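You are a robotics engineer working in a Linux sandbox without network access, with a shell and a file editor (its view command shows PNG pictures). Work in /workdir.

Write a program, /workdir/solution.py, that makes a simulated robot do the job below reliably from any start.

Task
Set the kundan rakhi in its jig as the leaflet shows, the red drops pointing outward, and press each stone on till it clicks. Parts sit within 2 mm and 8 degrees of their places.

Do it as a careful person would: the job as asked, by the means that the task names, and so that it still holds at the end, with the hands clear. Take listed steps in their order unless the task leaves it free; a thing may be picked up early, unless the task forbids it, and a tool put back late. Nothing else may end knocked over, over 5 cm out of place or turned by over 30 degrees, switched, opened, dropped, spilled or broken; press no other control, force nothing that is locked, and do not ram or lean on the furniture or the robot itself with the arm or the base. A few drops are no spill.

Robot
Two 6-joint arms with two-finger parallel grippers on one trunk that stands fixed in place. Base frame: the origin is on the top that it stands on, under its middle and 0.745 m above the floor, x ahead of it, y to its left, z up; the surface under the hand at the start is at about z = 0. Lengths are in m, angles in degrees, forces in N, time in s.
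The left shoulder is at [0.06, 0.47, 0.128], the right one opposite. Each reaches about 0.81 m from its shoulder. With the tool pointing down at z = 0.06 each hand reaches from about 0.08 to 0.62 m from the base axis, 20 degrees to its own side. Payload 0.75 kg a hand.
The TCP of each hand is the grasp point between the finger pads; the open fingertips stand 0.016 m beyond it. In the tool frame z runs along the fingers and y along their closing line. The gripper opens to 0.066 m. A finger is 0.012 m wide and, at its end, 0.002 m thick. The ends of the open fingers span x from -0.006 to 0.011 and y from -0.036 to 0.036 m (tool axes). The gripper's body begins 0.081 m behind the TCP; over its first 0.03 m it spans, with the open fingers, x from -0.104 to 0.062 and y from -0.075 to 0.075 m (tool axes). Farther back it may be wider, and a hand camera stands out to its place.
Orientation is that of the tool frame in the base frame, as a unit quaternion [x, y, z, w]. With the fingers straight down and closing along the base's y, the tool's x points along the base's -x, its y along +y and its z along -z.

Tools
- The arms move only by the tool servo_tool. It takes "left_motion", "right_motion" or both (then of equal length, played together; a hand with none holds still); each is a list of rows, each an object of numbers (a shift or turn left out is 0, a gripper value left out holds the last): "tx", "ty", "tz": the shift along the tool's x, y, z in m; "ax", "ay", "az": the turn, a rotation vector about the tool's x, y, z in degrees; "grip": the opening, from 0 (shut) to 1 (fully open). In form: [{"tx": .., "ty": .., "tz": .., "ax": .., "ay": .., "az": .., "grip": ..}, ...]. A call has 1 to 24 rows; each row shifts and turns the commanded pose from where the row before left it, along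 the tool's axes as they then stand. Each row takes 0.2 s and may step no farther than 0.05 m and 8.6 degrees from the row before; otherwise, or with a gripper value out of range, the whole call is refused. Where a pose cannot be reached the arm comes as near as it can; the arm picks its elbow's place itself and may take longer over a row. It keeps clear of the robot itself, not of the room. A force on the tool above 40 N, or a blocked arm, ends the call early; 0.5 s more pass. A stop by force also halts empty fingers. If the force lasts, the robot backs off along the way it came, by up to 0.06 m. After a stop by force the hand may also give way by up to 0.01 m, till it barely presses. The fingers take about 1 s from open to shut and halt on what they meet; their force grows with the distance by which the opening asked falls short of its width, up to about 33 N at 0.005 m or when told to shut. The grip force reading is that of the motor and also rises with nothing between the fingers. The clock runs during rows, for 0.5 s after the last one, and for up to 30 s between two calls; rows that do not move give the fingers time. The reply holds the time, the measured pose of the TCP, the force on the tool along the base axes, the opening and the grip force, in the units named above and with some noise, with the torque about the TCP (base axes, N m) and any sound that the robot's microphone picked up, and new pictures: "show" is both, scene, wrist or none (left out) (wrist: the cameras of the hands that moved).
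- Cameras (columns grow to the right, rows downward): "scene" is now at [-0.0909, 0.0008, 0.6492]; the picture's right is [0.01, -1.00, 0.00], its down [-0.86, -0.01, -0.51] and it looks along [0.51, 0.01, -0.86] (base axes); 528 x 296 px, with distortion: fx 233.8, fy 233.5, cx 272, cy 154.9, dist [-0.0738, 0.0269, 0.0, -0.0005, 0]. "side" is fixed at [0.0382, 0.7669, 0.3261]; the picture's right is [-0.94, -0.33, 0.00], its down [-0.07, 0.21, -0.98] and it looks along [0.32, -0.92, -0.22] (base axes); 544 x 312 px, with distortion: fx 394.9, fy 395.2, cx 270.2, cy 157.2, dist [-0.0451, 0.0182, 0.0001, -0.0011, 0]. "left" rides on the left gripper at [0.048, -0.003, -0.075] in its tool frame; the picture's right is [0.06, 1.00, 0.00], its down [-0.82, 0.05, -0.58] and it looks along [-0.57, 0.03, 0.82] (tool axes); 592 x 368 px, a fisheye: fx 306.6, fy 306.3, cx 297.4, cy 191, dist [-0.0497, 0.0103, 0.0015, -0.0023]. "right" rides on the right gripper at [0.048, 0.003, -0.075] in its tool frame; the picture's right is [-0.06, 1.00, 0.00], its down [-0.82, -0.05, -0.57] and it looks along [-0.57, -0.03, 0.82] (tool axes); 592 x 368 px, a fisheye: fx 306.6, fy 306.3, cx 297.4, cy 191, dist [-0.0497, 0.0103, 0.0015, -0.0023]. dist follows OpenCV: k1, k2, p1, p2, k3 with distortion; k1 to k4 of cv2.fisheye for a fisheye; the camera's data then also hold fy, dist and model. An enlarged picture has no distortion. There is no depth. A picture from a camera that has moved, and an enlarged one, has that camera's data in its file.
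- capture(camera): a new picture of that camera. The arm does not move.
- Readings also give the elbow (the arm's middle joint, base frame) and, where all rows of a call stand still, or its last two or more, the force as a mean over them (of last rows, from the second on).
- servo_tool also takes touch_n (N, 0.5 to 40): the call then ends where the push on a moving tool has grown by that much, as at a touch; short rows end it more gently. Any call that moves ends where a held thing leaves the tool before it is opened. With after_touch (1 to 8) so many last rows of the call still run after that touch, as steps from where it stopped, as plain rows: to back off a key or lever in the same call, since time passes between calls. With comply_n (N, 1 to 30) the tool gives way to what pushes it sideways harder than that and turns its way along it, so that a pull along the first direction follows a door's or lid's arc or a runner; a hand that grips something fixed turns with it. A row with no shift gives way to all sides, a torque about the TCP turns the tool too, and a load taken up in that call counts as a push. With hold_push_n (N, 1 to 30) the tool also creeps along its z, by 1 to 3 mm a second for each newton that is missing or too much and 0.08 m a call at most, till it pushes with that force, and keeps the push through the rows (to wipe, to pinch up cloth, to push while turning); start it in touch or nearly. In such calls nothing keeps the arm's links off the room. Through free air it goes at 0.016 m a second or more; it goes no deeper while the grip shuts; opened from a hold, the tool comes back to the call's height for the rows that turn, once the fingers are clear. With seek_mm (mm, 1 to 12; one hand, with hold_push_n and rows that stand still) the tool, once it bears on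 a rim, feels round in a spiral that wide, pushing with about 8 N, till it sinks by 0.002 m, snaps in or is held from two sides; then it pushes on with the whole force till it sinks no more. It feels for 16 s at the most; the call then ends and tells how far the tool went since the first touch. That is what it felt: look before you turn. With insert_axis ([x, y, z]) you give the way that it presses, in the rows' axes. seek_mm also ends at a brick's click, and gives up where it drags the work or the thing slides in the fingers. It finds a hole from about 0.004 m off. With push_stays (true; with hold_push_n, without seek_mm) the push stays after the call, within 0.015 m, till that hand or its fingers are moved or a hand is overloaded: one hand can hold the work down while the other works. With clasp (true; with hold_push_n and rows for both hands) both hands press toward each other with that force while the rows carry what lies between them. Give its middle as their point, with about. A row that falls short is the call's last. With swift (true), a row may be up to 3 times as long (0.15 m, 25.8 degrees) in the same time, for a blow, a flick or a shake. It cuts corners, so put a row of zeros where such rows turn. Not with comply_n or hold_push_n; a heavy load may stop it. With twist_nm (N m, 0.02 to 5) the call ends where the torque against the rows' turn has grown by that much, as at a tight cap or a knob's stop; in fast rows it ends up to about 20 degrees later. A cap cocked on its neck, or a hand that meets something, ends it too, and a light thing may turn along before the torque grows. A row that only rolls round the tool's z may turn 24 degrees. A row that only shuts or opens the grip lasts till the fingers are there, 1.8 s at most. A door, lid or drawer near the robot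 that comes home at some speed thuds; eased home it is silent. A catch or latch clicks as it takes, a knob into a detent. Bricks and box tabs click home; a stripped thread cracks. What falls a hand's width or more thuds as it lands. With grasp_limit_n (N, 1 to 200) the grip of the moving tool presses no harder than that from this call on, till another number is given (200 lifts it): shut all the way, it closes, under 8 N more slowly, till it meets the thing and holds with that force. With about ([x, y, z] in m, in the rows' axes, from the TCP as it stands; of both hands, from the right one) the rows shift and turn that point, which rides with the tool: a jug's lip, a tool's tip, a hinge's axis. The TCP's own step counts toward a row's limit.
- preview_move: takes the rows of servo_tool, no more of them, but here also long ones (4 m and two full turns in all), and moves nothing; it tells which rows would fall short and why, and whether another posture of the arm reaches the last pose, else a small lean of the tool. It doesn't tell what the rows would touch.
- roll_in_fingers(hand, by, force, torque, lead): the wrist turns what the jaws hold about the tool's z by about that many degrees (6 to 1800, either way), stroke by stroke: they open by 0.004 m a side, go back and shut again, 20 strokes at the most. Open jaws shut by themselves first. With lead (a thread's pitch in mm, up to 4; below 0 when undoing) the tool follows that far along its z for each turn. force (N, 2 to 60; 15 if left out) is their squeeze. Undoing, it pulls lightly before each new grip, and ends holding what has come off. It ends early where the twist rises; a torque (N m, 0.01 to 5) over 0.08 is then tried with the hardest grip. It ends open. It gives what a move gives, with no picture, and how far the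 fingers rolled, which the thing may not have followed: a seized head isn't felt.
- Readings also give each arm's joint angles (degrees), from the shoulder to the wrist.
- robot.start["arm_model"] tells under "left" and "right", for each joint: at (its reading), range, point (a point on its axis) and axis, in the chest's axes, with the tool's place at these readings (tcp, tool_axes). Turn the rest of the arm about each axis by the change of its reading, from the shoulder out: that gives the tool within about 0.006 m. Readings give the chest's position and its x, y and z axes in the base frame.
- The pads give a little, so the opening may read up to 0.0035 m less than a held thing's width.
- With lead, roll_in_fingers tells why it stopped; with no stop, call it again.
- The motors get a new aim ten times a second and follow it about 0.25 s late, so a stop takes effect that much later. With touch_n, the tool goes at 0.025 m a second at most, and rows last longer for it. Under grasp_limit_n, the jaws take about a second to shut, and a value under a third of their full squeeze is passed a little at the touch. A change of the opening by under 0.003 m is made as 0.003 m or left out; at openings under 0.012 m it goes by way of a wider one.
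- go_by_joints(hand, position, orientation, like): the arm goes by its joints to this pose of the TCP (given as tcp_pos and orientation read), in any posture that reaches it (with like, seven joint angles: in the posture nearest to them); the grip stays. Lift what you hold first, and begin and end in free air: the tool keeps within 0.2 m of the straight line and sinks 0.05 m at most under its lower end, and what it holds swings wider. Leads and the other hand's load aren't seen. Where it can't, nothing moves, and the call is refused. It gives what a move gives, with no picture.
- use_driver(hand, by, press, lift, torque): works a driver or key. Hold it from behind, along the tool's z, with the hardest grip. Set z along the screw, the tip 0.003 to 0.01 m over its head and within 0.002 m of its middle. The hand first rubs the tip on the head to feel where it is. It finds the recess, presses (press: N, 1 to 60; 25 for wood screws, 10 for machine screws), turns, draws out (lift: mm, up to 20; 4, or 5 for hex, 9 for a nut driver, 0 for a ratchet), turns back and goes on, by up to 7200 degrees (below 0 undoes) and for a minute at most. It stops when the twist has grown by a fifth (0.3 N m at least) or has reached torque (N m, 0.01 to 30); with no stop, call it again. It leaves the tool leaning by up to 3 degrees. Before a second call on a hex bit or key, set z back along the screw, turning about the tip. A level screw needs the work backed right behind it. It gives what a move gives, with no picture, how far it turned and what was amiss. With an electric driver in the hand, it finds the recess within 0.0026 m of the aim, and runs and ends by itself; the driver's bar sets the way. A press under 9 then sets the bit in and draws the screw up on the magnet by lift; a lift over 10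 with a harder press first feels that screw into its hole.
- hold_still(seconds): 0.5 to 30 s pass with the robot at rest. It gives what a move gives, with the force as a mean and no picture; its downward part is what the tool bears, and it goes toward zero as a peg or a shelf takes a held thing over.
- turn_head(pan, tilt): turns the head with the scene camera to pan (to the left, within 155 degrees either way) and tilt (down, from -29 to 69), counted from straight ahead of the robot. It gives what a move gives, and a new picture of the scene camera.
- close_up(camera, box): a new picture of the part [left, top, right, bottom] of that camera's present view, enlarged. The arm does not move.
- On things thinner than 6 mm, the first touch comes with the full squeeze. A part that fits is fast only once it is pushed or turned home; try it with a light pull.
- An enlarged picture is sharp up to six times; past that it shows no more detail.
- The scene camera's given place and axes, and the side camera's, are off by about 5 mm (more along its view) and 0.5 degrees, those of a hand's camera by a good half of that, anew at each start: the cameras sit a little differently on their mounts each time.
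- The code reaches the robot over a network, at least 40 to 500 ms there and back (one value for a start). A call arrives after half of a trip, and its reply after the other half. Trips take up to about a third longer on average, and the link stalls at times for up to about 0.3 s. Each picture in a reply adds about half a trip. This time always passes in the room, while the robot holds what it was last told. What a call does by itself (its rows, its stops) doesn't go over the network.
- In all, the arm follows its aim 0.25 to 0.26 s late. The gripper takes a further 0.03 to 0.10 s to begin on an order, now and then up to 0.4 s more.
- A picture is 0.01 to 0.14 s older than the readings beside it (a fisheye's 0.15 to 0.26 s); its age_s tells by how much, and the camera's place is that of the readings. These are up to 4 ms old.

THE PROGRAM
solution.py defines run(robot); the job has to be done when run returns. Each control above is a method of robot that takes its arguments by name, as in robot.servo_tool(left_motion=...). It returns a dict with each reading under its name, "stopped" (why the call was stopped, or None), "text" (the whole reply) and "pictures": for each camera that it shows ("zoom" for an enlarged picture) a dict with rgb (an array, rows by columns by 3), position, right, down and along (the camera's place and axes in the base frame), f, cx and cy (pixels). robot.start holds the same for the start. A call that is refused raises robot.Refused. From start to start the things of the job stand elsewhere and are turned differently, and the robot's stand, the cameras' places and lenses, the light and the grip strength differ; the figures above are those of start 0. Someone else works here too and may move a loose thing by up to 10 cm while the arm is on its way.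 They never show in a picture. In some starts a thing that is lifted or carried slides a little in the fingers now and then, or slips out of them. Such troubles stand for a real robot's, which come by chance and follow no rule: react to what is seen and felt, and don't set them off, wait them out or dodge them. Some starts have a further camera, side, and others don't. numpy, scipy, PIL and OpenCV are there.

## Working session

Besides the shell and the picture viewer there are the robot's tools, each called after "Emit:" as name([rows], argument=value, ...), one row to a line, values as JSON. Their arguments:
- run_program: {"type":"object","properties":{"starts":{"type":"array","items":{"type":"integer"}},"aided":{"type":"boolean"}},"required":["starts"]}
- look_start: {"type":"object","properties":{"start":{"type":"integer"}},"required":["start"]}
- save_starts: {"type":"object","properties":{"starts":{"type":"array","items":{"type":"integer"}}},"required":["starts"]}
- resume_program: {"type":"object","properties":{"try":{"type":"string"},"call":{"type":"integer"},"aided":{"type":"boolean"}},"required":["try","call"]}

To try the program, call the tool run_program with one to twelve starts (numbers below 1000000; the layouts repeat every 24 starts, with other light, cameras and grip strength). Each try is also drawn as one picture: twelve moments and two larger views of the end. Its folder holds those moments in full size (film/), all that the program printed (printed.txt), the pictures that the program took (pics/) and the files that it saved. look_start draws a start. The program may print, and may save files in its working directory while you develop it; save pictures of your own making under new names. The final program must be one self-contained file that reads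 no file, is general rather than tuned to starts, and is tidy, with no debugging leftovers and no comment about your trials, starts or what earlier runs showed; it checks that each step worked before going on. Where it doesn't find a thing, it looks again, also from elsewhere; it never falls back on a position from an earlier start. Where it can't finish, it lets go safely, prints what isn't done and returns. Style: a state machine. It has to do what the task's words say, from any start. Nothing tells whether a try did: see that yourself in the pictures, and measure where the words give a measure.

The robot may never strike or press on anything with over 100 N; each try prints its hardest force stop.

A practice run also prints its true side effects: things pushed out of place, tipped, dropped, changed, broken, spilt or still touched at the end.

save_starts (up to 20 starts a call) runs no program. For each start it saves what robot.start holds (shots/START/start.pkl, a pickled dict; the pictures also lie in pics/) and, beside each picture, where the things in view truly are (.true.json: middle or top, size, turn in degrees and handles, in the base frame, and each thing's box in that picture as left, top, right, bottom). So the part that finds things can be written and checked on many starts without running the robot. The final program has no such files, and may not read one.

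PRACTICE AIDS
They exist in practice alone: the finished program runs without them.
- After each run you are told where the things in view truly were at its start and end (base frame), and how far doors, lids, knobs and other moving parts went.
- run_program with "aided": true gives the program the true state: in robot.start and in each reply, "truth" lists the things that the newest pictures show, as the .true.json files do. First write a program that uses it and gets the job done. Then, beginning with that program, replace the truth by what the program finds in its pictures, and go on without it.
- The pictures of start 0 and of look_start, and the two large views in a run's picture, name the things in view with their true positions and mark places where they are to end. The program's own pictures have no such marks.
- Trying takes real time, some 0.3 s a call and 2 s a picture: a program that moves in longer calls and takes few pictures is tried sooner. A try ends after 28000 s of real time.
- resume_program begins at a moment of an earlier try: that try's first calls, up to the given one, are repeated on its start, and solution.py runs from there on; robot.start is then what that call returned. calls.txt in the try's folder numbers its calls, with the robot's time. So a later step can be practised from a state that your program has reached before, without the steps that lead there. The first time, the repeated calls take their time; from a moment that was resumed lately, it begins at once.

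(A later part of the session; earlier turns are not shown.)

```bash
cd /workdir && cat build.sh && ls -la src old && wc -l src/*.py && cat t18.out | tail -80; cat /tmp/bash_jobs.1000/fd8f4f1fcba7/rc
```

```text
cd /workdir
if [ "$1" = final ]; then cat src/[a-z]_*.py | grep -v '#D$' > solution.py
elif [ "$1" = faults ]; then cat src/[a-z]_*.py rec.py faults.py > solution.py
else cat src/[a-z]_*.py rec.py > solution.py; fi
python3 -m py_compile solution.py && wc -l solution.py
old:
total 196
drwxr-xr-x  9 agent agent  4096 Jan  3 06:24 .
drwxr-xr-x 10 agent agent  4096 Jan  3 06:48 ..
-rw-r--r--  1 agent agent   823 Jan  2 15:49 an1.py
-rw-r--r--  1 agent agent   573 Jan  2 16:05 an2.py
-rw-r--r--  1 agent agent   733 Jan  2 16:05 an3.py
-rw-r--r--  1 agent agent   930 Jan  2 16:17 an4.py
-rw-r--r--  1 agent agent   893 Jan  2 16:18 an5.py
-rw-r--r--  1 agent agent  2737 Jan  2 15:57 c1.py
-rw-r--r--  1 agent agent  3466 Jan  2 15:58 c2.py
-rw-r--r--  1 agent agent  2132 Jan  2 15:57 calib.py
-rw-r--r--  1 agent agent  1575 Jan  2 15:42 e1.py
-rw-r--r--  1 agent agent  1292 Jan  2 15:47 e2.py
-rw-r--r--  1 agent agent  1728 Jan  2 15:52 e3.py
-rw-r--r--  1 agent agent  1769 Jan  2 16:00 e4.py
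-rw-r--r--  1 agent agent  1737 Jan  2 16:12 e5.py
-rw-r--r--  1 agent agent   635 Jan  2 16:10 f1.py
-rw-r--r--  1 agent agent  1351 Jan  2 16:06 k1.py
-rw-r--r--  1 agent agent  2485 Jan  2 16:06 k2.py
-rw-r--r--  1 agent agent  1121 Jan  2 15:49 kin.py
-rw-r--r--  1 agent agent  3007 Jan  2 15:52 lib0.py
-rw-r--r--  1 agent agent   758 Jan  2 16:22 mont.py
-rw-r--r--  1 agent agent   930 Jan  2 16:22 plot.py
-rw-r--r--  1 agent agent 66191 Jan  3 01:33 sol_024.py
drwxr-xr-x  2 agent agent  4096 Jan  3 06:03 src_015
drwxr-xr-x  2 agent agent  4096 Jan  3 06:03 src_023
drwxr-xr-x  2 agent agent  4096 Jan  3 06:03 src_024
drwxr-xr-x  2 agent agent  4096 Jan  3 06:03 src_028
drwxr-xr-x  2 agent agent  4096 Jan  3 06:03 src_030
drwxr-xr-x  2 agent agent  4096 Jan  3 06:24 src_032
drwxr-xr-x  2 agent agent  4096 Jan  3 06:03 src_ctx3
-rw-r--r--  1 agent agent   671 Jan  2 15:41 tab.py
-rw-r--r--  1 agent agent  5331 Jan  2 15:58 vis.py

src:
total 88
drwxr-xr-x  2 agent agent  4096 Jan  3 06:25 .
drwxr-xr-x 10 agent agent  4096 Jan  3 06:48 ..
-rw-r--r--  1 agent agent  2193 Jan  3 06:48 a_geometry.py
-rw-r--r--  1 agent agent  6530 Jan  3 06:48 b_shapes.py
-rw-r--r--  1 agent agent 16571 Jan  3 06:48 c_vision.py
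-rw-r--r--  1 agent agent 13670 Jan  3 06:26 d_arm.py
-rw-r--r--  1 agent agent  3352 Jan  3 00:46 e_survey.py
-rw-r--r--  1 agent agent  3784 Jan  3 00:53 f_plan.py
-rw-r--r--  1 agent agent 23940 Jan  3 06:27 g_job.py
   81 src/a_geometry.py
  159 src/b_shapes.py
  319 src/c_vision.py
  277 src/d_arm.py
   66 src/e_survey.py
   73 src/f_plan.py
  491 src/g_job.py
 1466 total
033_0:2    31 | [ 4.4 -2.  -0.1] lean 30 sup 0.93 401 #1  | [ 4.7 -1.7 -0. ] lean 30 sup 0.91 408 #2  39s
033_0:3     0 | [ 3.2 -0.4  1.2] lean 1 sup 0.92 429 #2  | [ 3.7 -0.9  0.9] lean 1 sup 0.78 413 #2  34s
033_0:1    15 | [0.4 0.3 0.9] lean 15 sup 0.86 302 #0  | [1.1 0.4 0.4] lean 16 sup 0.86 444 #2  81s
033_1:2   180 | [-2.2  0.2  2.6] lean 31 sup 0.24 129 #1  | [-0.8  0.   0.8] lean 0 sup 0.36 184 #0  25s
033_1:3     0 | [-0.3  0.1  0. ] lean 0 sup 0.93 470 #0  | [-0.4  0.2 -0. ] lean 0 sup 0.89 442 #2  28s
033_1:1     2 | [-0.3 -0.5  0.5] lean 2 sup 0.89 477 #1  | [-0.1 -1.3 -0.8] lean 2 sup 0.75 334 #0  63s
033_11:3    0 | [ 1.1 -0.8  0.7] lean 0 sup 0.89 428 #0  | [ 1.  -0.8  1. ] lean 1 sup 0.93 472 #2  30s
033_10:3   14 | [ 1.6 -1.   0.1] lean 14 sup 0.96 382 #2  | [ 1.4 -1.1  0.4] lean 14 sup 0.94 405 #1  35s
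033_13:3    0 | [-0.6  0.8  0.7] lean 0 sup 0.71 367 #0  | [-0.5  0.1  0.7] lean 0 sup 0.95 501 #0  29s
033_2:3     0 | [  5.8  -5.7 -15.6] lean 25 sup 0.39 144 #2  | [ 2.1 -5.7 -6.3] lean 10 sup 0.36 87 #2  26s
033_3:3    32 | [-0.3  0.4  0.3] lean 32 sup 0.78 313 #1  | [-0.4 -0.2  0.2] lean 32 sup 0.95 361 #0  31s
033_4:2    33 | [ 0.1  0.3 -0.5] lean 33 sup 0.75 436 #0  | [-0.3 -0.  -0. ] lean 34 sup 0.85 409 #1  25s
033_4:1    29 | [ 0.1 -1.   1.5] lean 30 sup 0.59 189 #1  | [-0.2  0.4  0.1] lean 29 sup 0.61 323 #1  71s
033_4:3   169 | [ 0.7 -0.7  1.3] lean 12 sup 0.34 141 #2  | [ 0.1 -0.  -2.3] lean 38 sup 0.44 75 #1  25s
033_5:2    28 | [-2.4  0.6  1.3] lean 28 sup 0.96 490 #0  | [-2.2  0.4  1.4] lean 28 sup 0.88 396 #0  25s
033_5:3     0 | [-2.  -0.1  0.2] lean 1 sup 0.92 486 #1  | [-1.7 -0.3  0.8] lean 1 sup 0.73 273 #2  31s
033_5:1    28 | [-1.1 -0.3  1.3] lean 28 sup 0.83 454 #1  | [-0.6 -0.6 -0.1] lean 28 sup 0.79 479 #0  73s
033_6:2    29 | [-1.8  0.9 -1.5] lean 29 sup 0.94 411 #1  | [-2.5  2.  -1. ] lean 29 sup 0.87 407 #0  27s
033_6:3     0 | [-0.4  0.2 -0.5] lean 1 sup 0.97 504 #2  | [-1.   0.7 -1. ] lean 2 sup 0.94 475 #0  30s
033_6:1    28 | [ 0.4  0.3 -0.6] lean 29 sup 0.88 497 #0  | [-0.2  1.6  0.4] lean 34 sup 0.52 299 #0  70s
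033_8:3   147 | [ 0.2  3.7 -6.1] lean 36 sup 0.22 26 #1  | [ 12.9   3.7 -19.6] lean 23 sup 0.15 42 #2  29s
033_9:2   180 | [ 2.6 -1.5 -1.3] lean 3 sup 0.34 175 #0  | [ 1.2 -2.2 -0.1] lean 3 sup 0.36 217 #0  26s
033_9:3     0 | [3.6 0.  0. ] lean 3 sup 0.92 479 #2  | [ 4.  -0.2  0.5] lean 0 sup 0.95 459 #0  27s
034_0:0    13 | [ 0.5 -0.5 -0.6] lean 12 sup 0.74 359 #0  | [ 0.7 -1.   0.1] lean 13 sup 0.69 489 #0  30s
034_1:0    13 | [-0.3  0.1 -0.1] lean 13 sup 0.83 466 #1  | [-0.4  0.2  0.1] lean 13 sup 0.74 539 #0  28s
034_0:1   180 | [3.1 1.1 1. ] lean 8 sup 0.36 230 #1  | [3.6 1.2 1.5] lean 2 sup 0.49 301 #2  68s
034_4:0     4 | [-0.3  0.3 -1.5] lean 2 sup 0.61 376 #2  | [ 0.4 -0.2 -1. ] lean 4 sup 0.71 478 #2  31s
034_1:1   154 | [-1.   0.3  0.8] lean 28 sup 0.48 292 #1  | [-0.9  0.7  0.9] lean 27 sup 0.37 105 #0  68s
034_5:0     0 | [ 0.2  0.4 -1.1] lean 1 sup 0.74 507 #0  | [ 0.3 -0.4 -0.7] lean 1 sup 0.70 616 #2  27scat: /tmp/bash_jobs.1000/fd8f4f1fcba7/rc: No such file or directory
```

```bash
cd /workdir && cat src/a_geometry.py src/b_shapes.py
```

```text
"""Sets the kundan rakhi in its jig, part by part in the leaflet's order.

Lengths are in millimetres; poses are 4 x 4 matrices. Every position comes from
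fitting a model of the thing to an enlarged picture of a hand camera.
"""
from dataclasses import dataclass, replace
from functools import cached_property
from itertools import product

import cv2
import numpy as np
from scipy.spatial import KDTree
from scipy.spatial.transform import Rotation

DEGREE = np.pi / 180


# ------------------------------------------------------------------ geometry

def pose(rotation=np.eye(3), at=(0, 0, 0)):
    matrix = np.eye(4)
    matrix[:3, :3] = rotation
    matrix[:3, 3] = at
    return matrix


def shift(x=0.0, y=0.0, z=0.0):
    return pose(at=(x, y, z))


def motion(vector):
    """The pose for three shifts and a rotation vector."""
    return pose(cv2.Rodrigues(np.array(vector[3:], float))[0], vector[:3])


def vector_of(matrix):
    return np.r_[matrix[:3, 3], Rotation.from_matrix(matrix[:3, :3]).as_rotvec()]


def turn(x=0.0, y=0.0, z=0.0):
    """The pose for a rotation vector in degrees."""
    return motion([0, 0, 0, x * DEGREE, y * DEGREE, z * DEGREE])


def inverse(matrix):
    return pose(matrix[:3, :3].T, -matrix[:3, :3].T @ matrix[:3, 3])


def carry(matrix, points):
    return np.asarray(points, float) @ matrix[:3, :3].T + matrix[:3, 3]


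def adjoint(matrix):
    """Carries a small motion from a frame into the frame in which its pose is given."""
    rotation = matrix[:3, :3]
    lever = np.cross(matrix[:3, 3], rotation.T).T
    return np.block([[rotation, lever], [np.zeros((3, 3)), rotation]])


def heading(matrix):
    return np.arctan2(matrix[1, 0] - matrix[0, 1], matrix[0, 0] + matrix[1, 1]) / DEGREE


def lean(matrix):
    return np.arccos(np.clip(matrix[2, 2], -1, 1)) / DEGREE


def levelled(matrix):
    return shift(*matrix[:3, 3]) @ turn(z=heading(matrix))


def spread(shifts, turns):
    """A covariance from three shifts (mm) and three turns (degrees)."""
    return np.diag(np.r_[np.ones(3) * shifts, np.ones(3) * turns * DEGREE] ** 2)


def wrapped(angle, period=360.0):
    return (angle + period / 2) % period - period / 2


DOWN = turn(y=180)


# -------------------------------------------------------------------- shapes

# What a surface looks like in any light: log(green / blue), log(red / green), log(brightness).
TONES = {
    "mat": (0, 0, 0), "table": (0, 0, 1), "finger": (0, 0, 0), "wood": (0.4, 0.3, 0.8),
    "gold": (0.85, 0.3, 0.5), "bead": (0.85, 0.3, 0.5), "felt": (-0.7, 1.5, 0.5), "red": (-0.2, 1.3, 0.3),
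    "white": (0, 0, 1), "green": (0.7, -0.9, 0.3), "unknown": (np.nan,) * 3,
}


@dataclass
class Solid:
    """A convex piece; the outline of a traced one is looked for in pictures."""
    corners: np.ndarray
    surface: str
    top: float      # its height, any lean aside: what is higher hides what is lower
    traced: bool = True


def moved(solids, matrix):
    return [Solid(carry(matrix, s.corners), s.surface, s.top + matrix[2, 3], s.traced) for s in solids]


def untraced(solids):
    return [Solid(s.corners, s.surface, s.top, False) for s in solids]


def circle(radius, count=32):
    angles = np.arange(count) * 2 * np.pi / count
    return radius * np.c_[np.cos(angles), np.sin(angles)]


def square(half):
    return half * np.array([[1.0, 1], [-1, 1], [-1, -1], [1, -1]])


def pear(radius, tip):
    start = np.arccos(radius / tip)
    angles = np.linspace(start, 2 * np.pi - start, 24)
    return np.vstack([radius * np.c_[np.cos(angles), np.sin(angles)], [tip, 0]])


def loft(surface, *layers, at=(0, 0), traced=True):
    """The solid spanned by outlines at given heights."""
    corners = np.vstack([np.c_[outline + at, np.full(len(outline), height)] for outline, height in layers])
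    return Solid(corners, surface, corners[:, 2].max(), traced)


def row_of_gems(half, count):
    side = np.c_[np.full(count - 1, half), np.linspace(-half, half, count)[:-1], np.zeros(count - 1)]
    return np.vstack([carry(turn(z=90 * k), side)[:, :2] for k in range(4)])


def frame_shape(outer, inner, height):
    bar = np.array([[outer, outer], [outer, -outer], [inner, inner], [inner, -inner]])
    return [solid for k in range(4)
            for solid in moved([loft("gold", (bar, 0), (bar, height))], turn(z=90 * k))]


def gem_border(outer, inner, height, row, count, radius, girdle, top, surface):
    gem = circle(radius, 8)
    return frame_shape(outer, inner, height) + [
        loft(surface, (gem, height), (gem, girdle), (0.55 * gem, top), at=at) for at in row_of_gems(row, count)]


def chain_border():
    ball = [(circle(0.85 * np.cos(rise), 10), 3.94 + 0.85 * np.sin(rise)) for rise in (-0.3, 0.2, 0.7, 1.2)]
    rows = np.vstack([row_of_gems(16.45, 17), row_of_gems(14.55, 16)])
    return frame_shape(17.28, 13.57, 3.69) + [loft("bead", *ball, at=at) for at in rows]


def stone_shape(cup, gem, surface):
    return [loft("gold", (cup, 0), (cup, 5.6)), loft(surface, (gem, 5.93), (gem, 6.25), (0.52 * gem, STONE_TOP))]


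def finger_shape(width):
    """Both fingers in the tool frame."""
    tip = product((8.74, -1.17), (0, 1.13), [15.9])
    root = product((20.0, -19.8), (5.2, 26.0), [-40])
    corners = np.array([*tip, *root]) + [0, width / 2, 0]
    return [Solid(corners * [1, side, 1], "finger", 40) for side in (1, -1)]


FINGERTIP = np.array([3.8, 0, 15.9])
FELT_HEIGHT = 27.0
STEP = 3.2
STEP_HALVES = (16.5, 12.2, 7.9)
STUD_HEIGHT = 3.3
POST_TOP = 13.3
STUD_RADII = {"drop": 28.25, "green": 37.25}
DISC_RADIUS = 42.85
STONE_TOP = 8.2


def backing_shape():
    """The backing in its jig; z is 0 on the felt, x runs through a green stone's stud."""
    def stud(at, foot):
        return loft("gold", (circle(1.9, 16), foot), (circle(1.9, 16), foot + STUD_HEIGHT - 0.7),
                    (circle(1.3, 16), foot + STUD_HEIGHT), at=at)

    diamond = turn(z=45)
    disc = circle(DISC_RADIUS, 96)
    solids = [loft("wood", (circle(50, 48), -3), traced=False), loft("felt", (disc, 0), (disc, -2.6))]
    for k in range(4):
        lug = square(1) * [2.5, 10.5] + [45.3, 0]
        tie = square(1) * [6, 3] + [48, 0]
        solids += moved([loft("unknown", (lug, -3), (lug, 1), traced=False)], turn(z=45 + 90 * k))
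        solids += moved([loft("unknown", (tie, -3), (tie, 0.5), traced=False)], turn(z=90 * k))
        solids += moved([stud((STUD_RADII["green"], 0), 0)], turn(z=90 * k))
        solids += moved([stud((STUD_RADII["drop"], 0), 0)], turn(z=45 + 90 * k))
    for level, half in enumerate(STEP_HALVES, 1):
        solids += moved([loft("felt", (square(half), level * STEP), traced=False)], diamond)
    post = loft("gold", (square(2.6), 3 * STEP), (square(2.6), POST_TOP - 0.6), (square(2), POST_TOP))
    return solids + moved([post], diamond) + [stud((0, 0), POST_TOP)]


BACKING = backing_shape()


@dataclass(eq=False)
class Kind:
    """A kind of part. Its frame lies in its underside, on the axis of its hole."""
    name: str
    shape: list
    surface: str
    half: float
    period: float
    hover: float
    tips: tuple

    @property
    def is_stone(self):
        return self.name.endswith("stone")


CRYSTAL = Kind("crystal border", gem_border(22.13, 17.88, 2.96, 20.02, 11, 1.7, 3.66, 5.27, "white"),
               "white", half=22.1, period=90, hover=5.5, tips=(11, 0, 1.0))
CHAIN = Kind("ball chain border", chain_border(), "gold", half=17.3, period=90, hover=5.5, tips=(0, 0, 1.1))
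RUBY = Kind("ruby border", gem_border(12.98, 9.18, 3.14, 11.13, 7, 1.83, 3.46, 4.96, "red"),
            "red", half=13.0, period=90, hover=5.5, tips=(0, 0, 1.0))
TILE = Kind("centre tile", gem_border(8.65, 2.88, 4.04, 7.21, 8, 0.71, 4.37, 4.87, "red"),
            "gold", half=8.6, period=90, hover=8.5, tips=(0, 0, 1.2))
WHITE = Kind("white stone", stone_shape(circle(5.22), circle(4.33, 8), "white"),
             "white", half=5.2, period=45, hover=5.5, tips=(0, 0, 3.0))
DROP = Kind("red drop stone", stone_shape(pear(5.2, 10.42), pear(4.27, 8.41), "red"),
            "red", half=5.2, period=360, hover=6.5, tips=(2, 0, 3.0))
GREEN = Kind("green stone", stone_shape(circle(5.22), circle(4.33, 8), "green"),
             "green", half=5.2, period=45, hover=6.5, tips=(0, 0, 3.0))

# The leaflet: each part with its place on the backing.
LEAFLET = [
    *((kind, shift(z=level * STEP) @ turn(z=45)) for level, kind in enumerate((CRYSTAL, CHAIN, RUBY, TILE))),
    (WHITE, shift(z=POST_TOP)),
    *((DROP, turn(z=angle) @ shift(STUD_RADII["drop"])) for angle in (45, -45, 135, -135)),
    *((GREEN, turn(z=angle) @ shift(STUD_RADII["green"])) for angle in (0, 90, -90, 180)),
]
KINDS = dict(crystal=CRYSTAL, chain=CHAIN, ruby=RUBY, tile=TILE, white=WHITE, drop=DROP, green=GREEN)  #D
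```

```bash
cd /workdir && cat src/c_vision.py
```

```text
# -------------------------------------------------------------------- vision

# The channels of a view in which a mark can show.
YELLOW, RED, LIGHT, YELLOW_OR_GLARE, GLEAM = range(5)


class View:
    """An enlarged picture of something at about a given distance, with the pose of its camera."""

    def __init__(self, picture, distance=100.0):
        self.focal, self.distance = picture["f"], distance
        self.centre = np.array([picture["cx"], picture["cy"]])
        self.size = np.array(picture["rgb"].shape[1::-1])
        self.camera = camera_pose(picture)
        self.colour = cv2.GaussianBlur(picture["rgb"].astype(np.float32), (0, 0), 1.0)
        red, green, blue = np.log(self.colour + 10).transpose(2, 0, 1)
        self.glare = np.clip((self.colour.min(2) - 150) / 90, 0, 1)
        self.tone = np.dstack([green - blue, red - green, (red + green + blue) / 3, green - blue + 0.85 * self.glare])

    def project(self, points):
        """Pixels of points in the base frame."""
        seen = carry(inverse(self.camera), points)
        return seen[..., :2] / np.maximum(seen[..., 2:], 5) * self.focal + self.centre

    def on_level(self, pixel, height):
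        """The point at a given height that a pixel shows."""
        ray = self.camera[:3, :3] @ np.r_[(pixel - self.centre) / self.focal, 1]
        return self.camera[:3, 3] + ray * (height - self.camera[2, 3]) / ray[2]

    def pixels_per_mm(self, point):
        return self.focal / carry(inverse(self.camera), point)[2]

    @cached_property
    def gleam(self):
        """How much each pixel looks like the middle of a bead, which is brighter than all around it."""
        blur = 0.4 * self.focal / self.distance
        light = cv2.GaussianBlur(np.log(self.colour[..., :2].sum(2) + 20), (0, 0), blur)
        xx, xy, yy = (cv2.Sobel(light, -1, 2 - dy, dy, scale=blur ** 2 / 2) for dy in range(3))
        return -(xx + yy) / 2 - np.hypot((xx - yy) / 2, xy)

    @cached_property
    def beads(self):
        """The pixels at which the gleam has a peak."""
        least = np.maximum(cv2.dilate(self.gleam, np.ones((5, 5))), min(self.gleam.max(), 0.05))
        return KDTree(np.argwhere(self.gleam >= least)[:, ::-1])

    @cached_property
    def slopes(self):
        """Gradients of the tones, and the gleam, at half size, by channel and direction."""
        small = cv2.pyrDown(self.tone)
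        return np.array([[cv2.Sobel(small[..., k], -1, dx, 1 - dx, scale=1 / 8) for dx in (1, 0)]
                         for k in range(GLEAM)] + [[cv2.pyrDown(self.gleam)] * 2])

    def ignore(self, solid):
        """Keeps searches off a solid."""
        hull = cv2.convexHull(np.round(self.project(solid.corners) / 2).astype(np.int32))
        mask = cv2.fillConvexPoly(np.zeros(self.slopes.shape[2:], np.uint8), hull, 1)
        self.slopes[..., cv2.dilate(mask, np.ones((7, 7))) > 0] = 0

    def backdrop(self, solids):
        """Solids that look the same in this view, but lie behind everything else."""
        return [Solid(2 * solid.corners - self.camera[:3, 3], solid.surface, solid.top - 100) for solid in solids]

    def hues_on(self, place, outline, height):
        pixels = self.project(carry(place, np.c_[outline, np.full(len(outline), height)]))
        x, y = np.clip(np.round(pixels), 0, self.size - 1).astype(int).T
        return self.tone[y, x, :2]

    def has_colours(self, kind, place):
        """Tells a stone from those of other colours, and a border from its bare stand, which has its outline."""
        if kind.is_stone:
            hue = np.median(self.hues_on(place, circle(2.8), 7), 0)
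            return kind.surface == min(("white", "red", "green"), key=lambda gem: np.linalg.norm(hue - TONES[gem][:2]))
        in_hole = np.median(self.hues_on(place, circle(0.15 * kind.half), 3), 0)
        return np.median(np.hypot(*(self.hues_on(place, row_of_gems(0.88 * kind.half, 16), 3.5) - in_hole).T)) > 0.14


def camera_pose(picture):
    axes = np.array([picture["right"], picture["down"], picture["along"]]).T
    return pose(Rotation.from_matrix(axes).as_matrix(), np.array(picture["position"]) * 1000)


def box_around(lens, camera, point, radius):
    """The part of a camera's picture that holds what lies within a radius of a point."""
    seen = carry(inverse(camera), point)
    angle = np.arctan2(np.hypot(*seen[:2]), seen[2])
    spot = angle if lens.get("model") == "fisheye" else np.tan(min(angle, 1.1))
    spot *= 1 + np.dot(lens.get("dist", [0, 0])[:2], spot ** np.array([2, 4]))
    middle = [lens["cx"], lens["cy"]] + lens["f"] * spot * seen[:2] / np.hypot(*seen[:2])
    size = np.array(lens["rgb"].shape[1::-1])
    half = int(np.clip(lens["f"] * np.arctan2(radius, np.linalg.norm(seen)), 40, size.min() / 2))
    middle = np.clip(np.round(middle), half, size - half).astype(int)
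    return np.r_[middle - half, middle + half].tolist()


@dataclass
class Marks:
    """Visible points of solids, each with a direction and the change that is expected along it."""
    points: np.ndarray
    pixels: np.ndarray
    normals: np.ndarray
    channels: np.ndarray
    contrasts: np.ndarray


class Drawing:
    """Solids as a view would show them, the higher ones drawn over the lower."""

    def __init__(self, view, solids):
        self.view = view
        self.solids = sorted(solids, key=lambda solid: solid.top)
        self.labels = np.zeros(view.size[::-1], np.int32)
        self.felt_heights = np.full(view.size[::-1], -1000, np.float32)
        self.outlines, self.beads = [np.zeros((0, 6))], [np.zeros((0, 6))]     # label, point, normal
        ends = np.cumsum([len(solid.corners) for solid in self.solids])
        projected = np.split(view.project(np.vstack([solid.corners for solid in self.solids])), ends)
        for label, (solid, pixels) in enumerate(zip(self.solids, projected), 1):
            if (pixels.max(0) > 0).all() and (pixels.min(0) < view.size).all():
                self.draw(label, solid, pixels)

    def draw(self, label, solid, pixels):
        hull = cv2.convexHull(pixels.astype(np.float32), returnPoints=False)[:, 0]
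        polygon = np.round(pixels[hull] * 16).astype(np.int32)
        cv2.fillConvexPoly(self.labels, polygon, label, cv2.LINE_8, 4)
        if solid.surface == "felt":
            cv2.fillConvexPoly(self.felt_heights, polygon, solid.corners[:, 2].min(), cv2.LINE_8, 4)
        if not solid.traced:
            return
        after = np.roll(hull, -1)
        sides = pixels[after] - pixels[hull]
        lengths = np.hypot(*sides.T)
        ends = np.r_[0, np.cumsum(lengths)]
        count = max(6, int(ends[-1] / 4))
        along = (np.arange(count) + 0.5) * ends[-1] / count
        side = np.searchsorted(ends, along) - 1
        share = ((along - ends[side]) / lengths[side])[:, None]
        points = solid.corners[hull[side]] * (1 - share) + solid.corners[after[side]] * share
        self.outlines.append(np.c_[np.full(count, label), points, sides[side, ::-1] * [1, -1] / lengths[side, None]])
        if solid.surface == "bead":
            self.beads += [np.r_[label, solid.corners.mean(0), normal] for normal in np.eye(2)]

    def at(self, image, pixels):
        x, y = np.clip(np.round(pixels), 0, self.view.size - 1).astype(int).T
        return image[y, x]

    def unpack(self, samples):
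        samples = np.vstack(samples)
        return samples[:, 0].astype(int), samples[:, 1:4], self.view.project(samples[:, 1:4]), samples[:, 4:]

    def edge_marks(self):
        label, points, pixels, normals = self.unpack(self.outlines)
        tones = np.array([TONES["mat"]] + [TONES[solid.surface] for solid in self.solids])
        deep, within, beyond, far = (self.at(self.labels, pixels + normals * step) for step in (-3.5, -2, 2, 3.5))
        change = tones[beyond] - tones[label]
        channels = np.where(abs(change[:, YELLOW]) >= 0.3, YELLOW, np.where(abs(change[:, RED]) >= 0.6, RED, LIGHT))
        contrasts = change[np.arange(len(change)), channels]
        keep = (within == label) & (beyond < label) & (self.at(self.felt_heights, pixels) < points[:, 2] + 1.5)
        keep &= (tones[deep] == tones[label]).all(1) & (tones[far] == tones[beyond]).all(1) & (abs(contrasts) > 0.2)

        # Gold that glares is as white as a crystal: it tells no edge against one, and counts as gold against the rest.
        by_white = (tones[[label, beyond]] == TONES["white"]).all(2).any(0)
        keep &= ~by_white | (channels != YELLOW) | (self.at(self.view.glare, pixels + 2.5 * normals) == 0)
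        channels[(channels == YELLOW) & ~by_white] = YELLOW_OR_GLARE
        return keep, points, pixels, normals, channels, contrasts

    def bead_marks(self):
        label, points, pixels, normals = self.unpack(self.beads)
        keep = self.at(self.labels, pixels) == label
        return keep, points, pixels, normals, np.full(len(label), GLEAM), np.ones(len(label))

    def marks(self):
        keep, points, pixels, *rest = map(np.concatenate, zip(self.edge_marks(), self.bead_marks()))
        keep &= ((pixels > 6) & (pixels < self.view.size - 7)).all(1)
        return Marks(*(values[keep] for values in (points, pixels, *rest)))


def profiles(image, pixels, normals, steps):
    """The image along each normal."""
    tangents = normals[:, ::-1] * [1, -1]
    total = 0
    for aside in (-1, 1):
        at = ((pixels + aside * tangents)[:, None] + normals[:, None] * steps[:, None]).astype(np.float32)
        total = total + cv2.remap(image, at[..., 0], at[..., 1], cv2.INTER_LINEAR,
                                  borderMode=cv2.BORDER_REPLICATE)
    return total / 2


def peak_of(slope, weight):
    """Place and height of the best peak in each row, counted from the row's middle."""
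    rows = np.arange(len(slope))
    inner = slope[:, 1:-1]
    merit = np.where((inner >= slope[:, :-2]) & (inner > slope[:, 2:]), weight, 0)
    best = merit.argmax(1) + 1
    before, top, after = slope[rows, best - 1], slope[rows, best], slope[rows, best + 1]
    nudge = np.clip(0.5 * (before - after) / np.minimum(before - 2 * top + after, -1e-9), -0.5, 0.5)
    return best + nudge - (slope.shape[1] - 1) / 2, np.where(merit.max(1) > 0, top, 0)


def beads_near(view, marks, reach):
    """How far the nearest bead lies from each mark, in pixels, and whether it is within reach."""
    distances, nearest = view.beads.query(marks.pixels)
    return ((view.beads.data[nearest] - marks.pixels) * marks.normals).sum(1), distances < reach + 1


def edges_near(view, marks, reach):
    """How far an edge lies from each mark, in pixels, and how clear it is."""
    rows = np.arange(len(marks.pixels))
    steps = np.arange(-reach - 2.0, reach + 3)
    tone = profiles(view.tone, marks.pixels, marks.normals, steps)[rows, :, marks.channels % GLEAM]
    slope = (tone[:, 2:] - tone[:, :-2]) / 2 / marks.contrasts[:, None]
    nearness = np.exp(-0.5 * (steps[2:-2] / reach) ** 2)
    gaps, strength = peak_of(slope, np.minimum(slope[:, 1:-1], 0.25) * nearness)

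    # Tones shift an edge toward its darker side; the colours themselves place it truly.
    colour = profiles(view.colour, marks.pixels + marks.normals * gaps[:, None],
                      marks.normals, np.arange(-4.0, 5))
    inside, outside = colour[:, 0], colour[:, -1]
    outer = outside / np.maximum(np.linalg.norm(outside, axis=1, keepdims=True), 1e-6)
    own = inside - outer * (inside * outer).sum(1, keepdims=True)
    by_brightness = (marks.channels == LIGHT) | (marks.channels == YELLOW_OR_GLARE) & (inside.min(1) > 170)
    own = np.where(by_brightness[:, None], inside - outside, own)
    amount = np.einsum("nsc,nc->ns", colour, own)
    slope = amount[:, :-2] - amount[:, 2:]
    nudge, height = peak_of(slope, slope[:, 1:-1])
    clear = np.where((strength > 0.05) & (height > 0), np.minimum(strength / 0.15, 1), 0)
    return gaps + np.where(clear > 0, nudge, 0), clear


def best_shift(view, marks, reach):
    """The shift in pixels, up to reach, that lays the marks best on edges, and its merit."""
    half = int(reach / 2) + 1
    if len(marks.pixels) < 12:
        return np.zeros(2), 0.0
    slopes = np.pad(view.slopes, [(0, 0), (0, 0), (half, half), (half, half)])
    chosen = np.arange(0, len(marks.pixels), max(1, len(marks.pixels) // 150))
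    merit = 0
    for k in chosen:
        x, y = np.round(marks.pixels[k] / 2).astype(int)
        window = slopes[marks.channels[k], :, y:y + 2 * half + 1, x:x + 2 * half + 1]
        normal = (marks.normals[k] / marks.contrasts[k]).astype(np.float32)
        merit = merit + np.clip(window[0] * normal[0] + window[1] * normal[1], -0.1, 0.2)
    _, best, _, at = cv2.minMaxLoc(merit)
    return 2.0 * (np.array(at) - half), best / len(chosen) / 0.2


@dataclass
class Fit:
    pose: np.ndarray
    information: np.ndarray
    support: float      # the share of the marks that the picture bears out
    edges: int          # their number

    @property
    def merit(self):
        return self.edges * self.support


EDGE_NOISE = 1.5
FAINT_SUPPORT, GOOD_SUPPORT, CLEAR_SUPPORT = 0.25, 0.38, 0.66


def fit_shape(view, shape, guess, covariance, around=(), start=None, reaches=(8, 5, 3, 3)):
    """The pose at which a shape's outline lies on the picture's edges, given a guess and its covariance."""
    place = guess if start is None else start
    prior = np.linalg.inv(covariance)
    for reach in reaches:
        marks = Drawing(view, moved(shape, place) + untraced(around)).marks()
        if len(marks.pixels) < 12:
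            return Fit(place, np.zeros((6, 6)), 0.0, 0)
        gaps, clear = edges_near(view, marks, reach)
        if GLEAM in marks.channels:
            gaps, clear = np.where(marks.channels == GLEAM, beads_near(view, marks, reach), (gaps, clear))
        goals = marks.pixels + marks.normals * gaps[:, None]
        points = carry(inverse(place), marks.points)
        for round_ in range(4):
            relative = inverse(view.camera) @ place
            seen = carry(relative, points)
            flat = seen[:, :2] / seen[:, 2:]
            misses = ((flat * view.focal + view.centre - goals) * marks.normals).sum(1)
            pull = np.c_[marks.normals, -(flat * marks.normals).sum(1)] * view.focal / seen[:, 2:]
            pull = pull @ relative[:3, :3]
            jacobian = np.c_[pull, np.cross(points, pull)]
            scale = max(1.0, reach / (2 + round_))
            weights = clear / (1 + (misses / scale) ** 2) ** 2 / EDGE_NOISE ** 2
            information = jacobian.T @ (jacobian * weights[:, None])
            gradient = jacobian.T @ (weights * misses) + prior @ vector_of(inverse(guess) @ place)
            place = place @ motion(-np.linalg.solve(information + prior, gradient))
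    on_edge = (clear > 0) & (abs(misses) < 1.5)
    return Fit(place, information, on_edge.mean(), on_edge.sum())


def trials_of(view, shape, guess, reach, turns, rises, around):
    """The guess with each of some turns and rises, shifted within reach (mm) to where it matches; the best first."""
    middle = guess[:3, 3]
    pixel, trials = view.project(middle), []
    for turned, rise in product(turns, rises):
        trial = pose((guess @ turned)[:3, :3], view.on_level(pixel, middle[2] + rise))
        marks = Drawing(view, moved(shape, trial) + untraced(around)).marks()
        step, merit = best_shift(view, marks, reach * view.pixels_per_mm(middle))
        trials.append((merit, pose(trial[:3, :3], view.on_level(pixel + step, trial[2, 3]))))
    return [trial for _, trial in sorted(trials, key=lambda trial: -trial[0])]


def find_shape(view, shape, guess, covariance, reach, headings=(0,), rises=(0,), around=()):
    """As fit_shape, after a search near the guess.
    A turn that hides part of the outline may seem to fit well, so it has to beat the unturned shape."""
    best, *others = trials_of(view, shape, guess, reach, [turn(z=angle) for angle in headings], rises, around)
    unturned = next(trial for trial in (best, *others) if np.allclose(trial[:3, :3], guess[:3, :3]))
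    fit = max((fit_shape(view, shape, guess, covariance, around, start)
               for start in ([best] if best is unturned else [best, unturned])), key=lambda fit: fit.merit)
    if fit.support > CLEAR_SUPPORT or not any(solid.surface == "bead" and solid.traced for solid in shape):
        return fit

    # Against the light, beads do not stand out from the gold between them.
    plain = [replace(solid, surface="gold") for solid in shape]
    return max(fit, find_shape(view, plain, guess, covariance, reach, headings, rises, around),
               key=lambda fit: fit.support)
```

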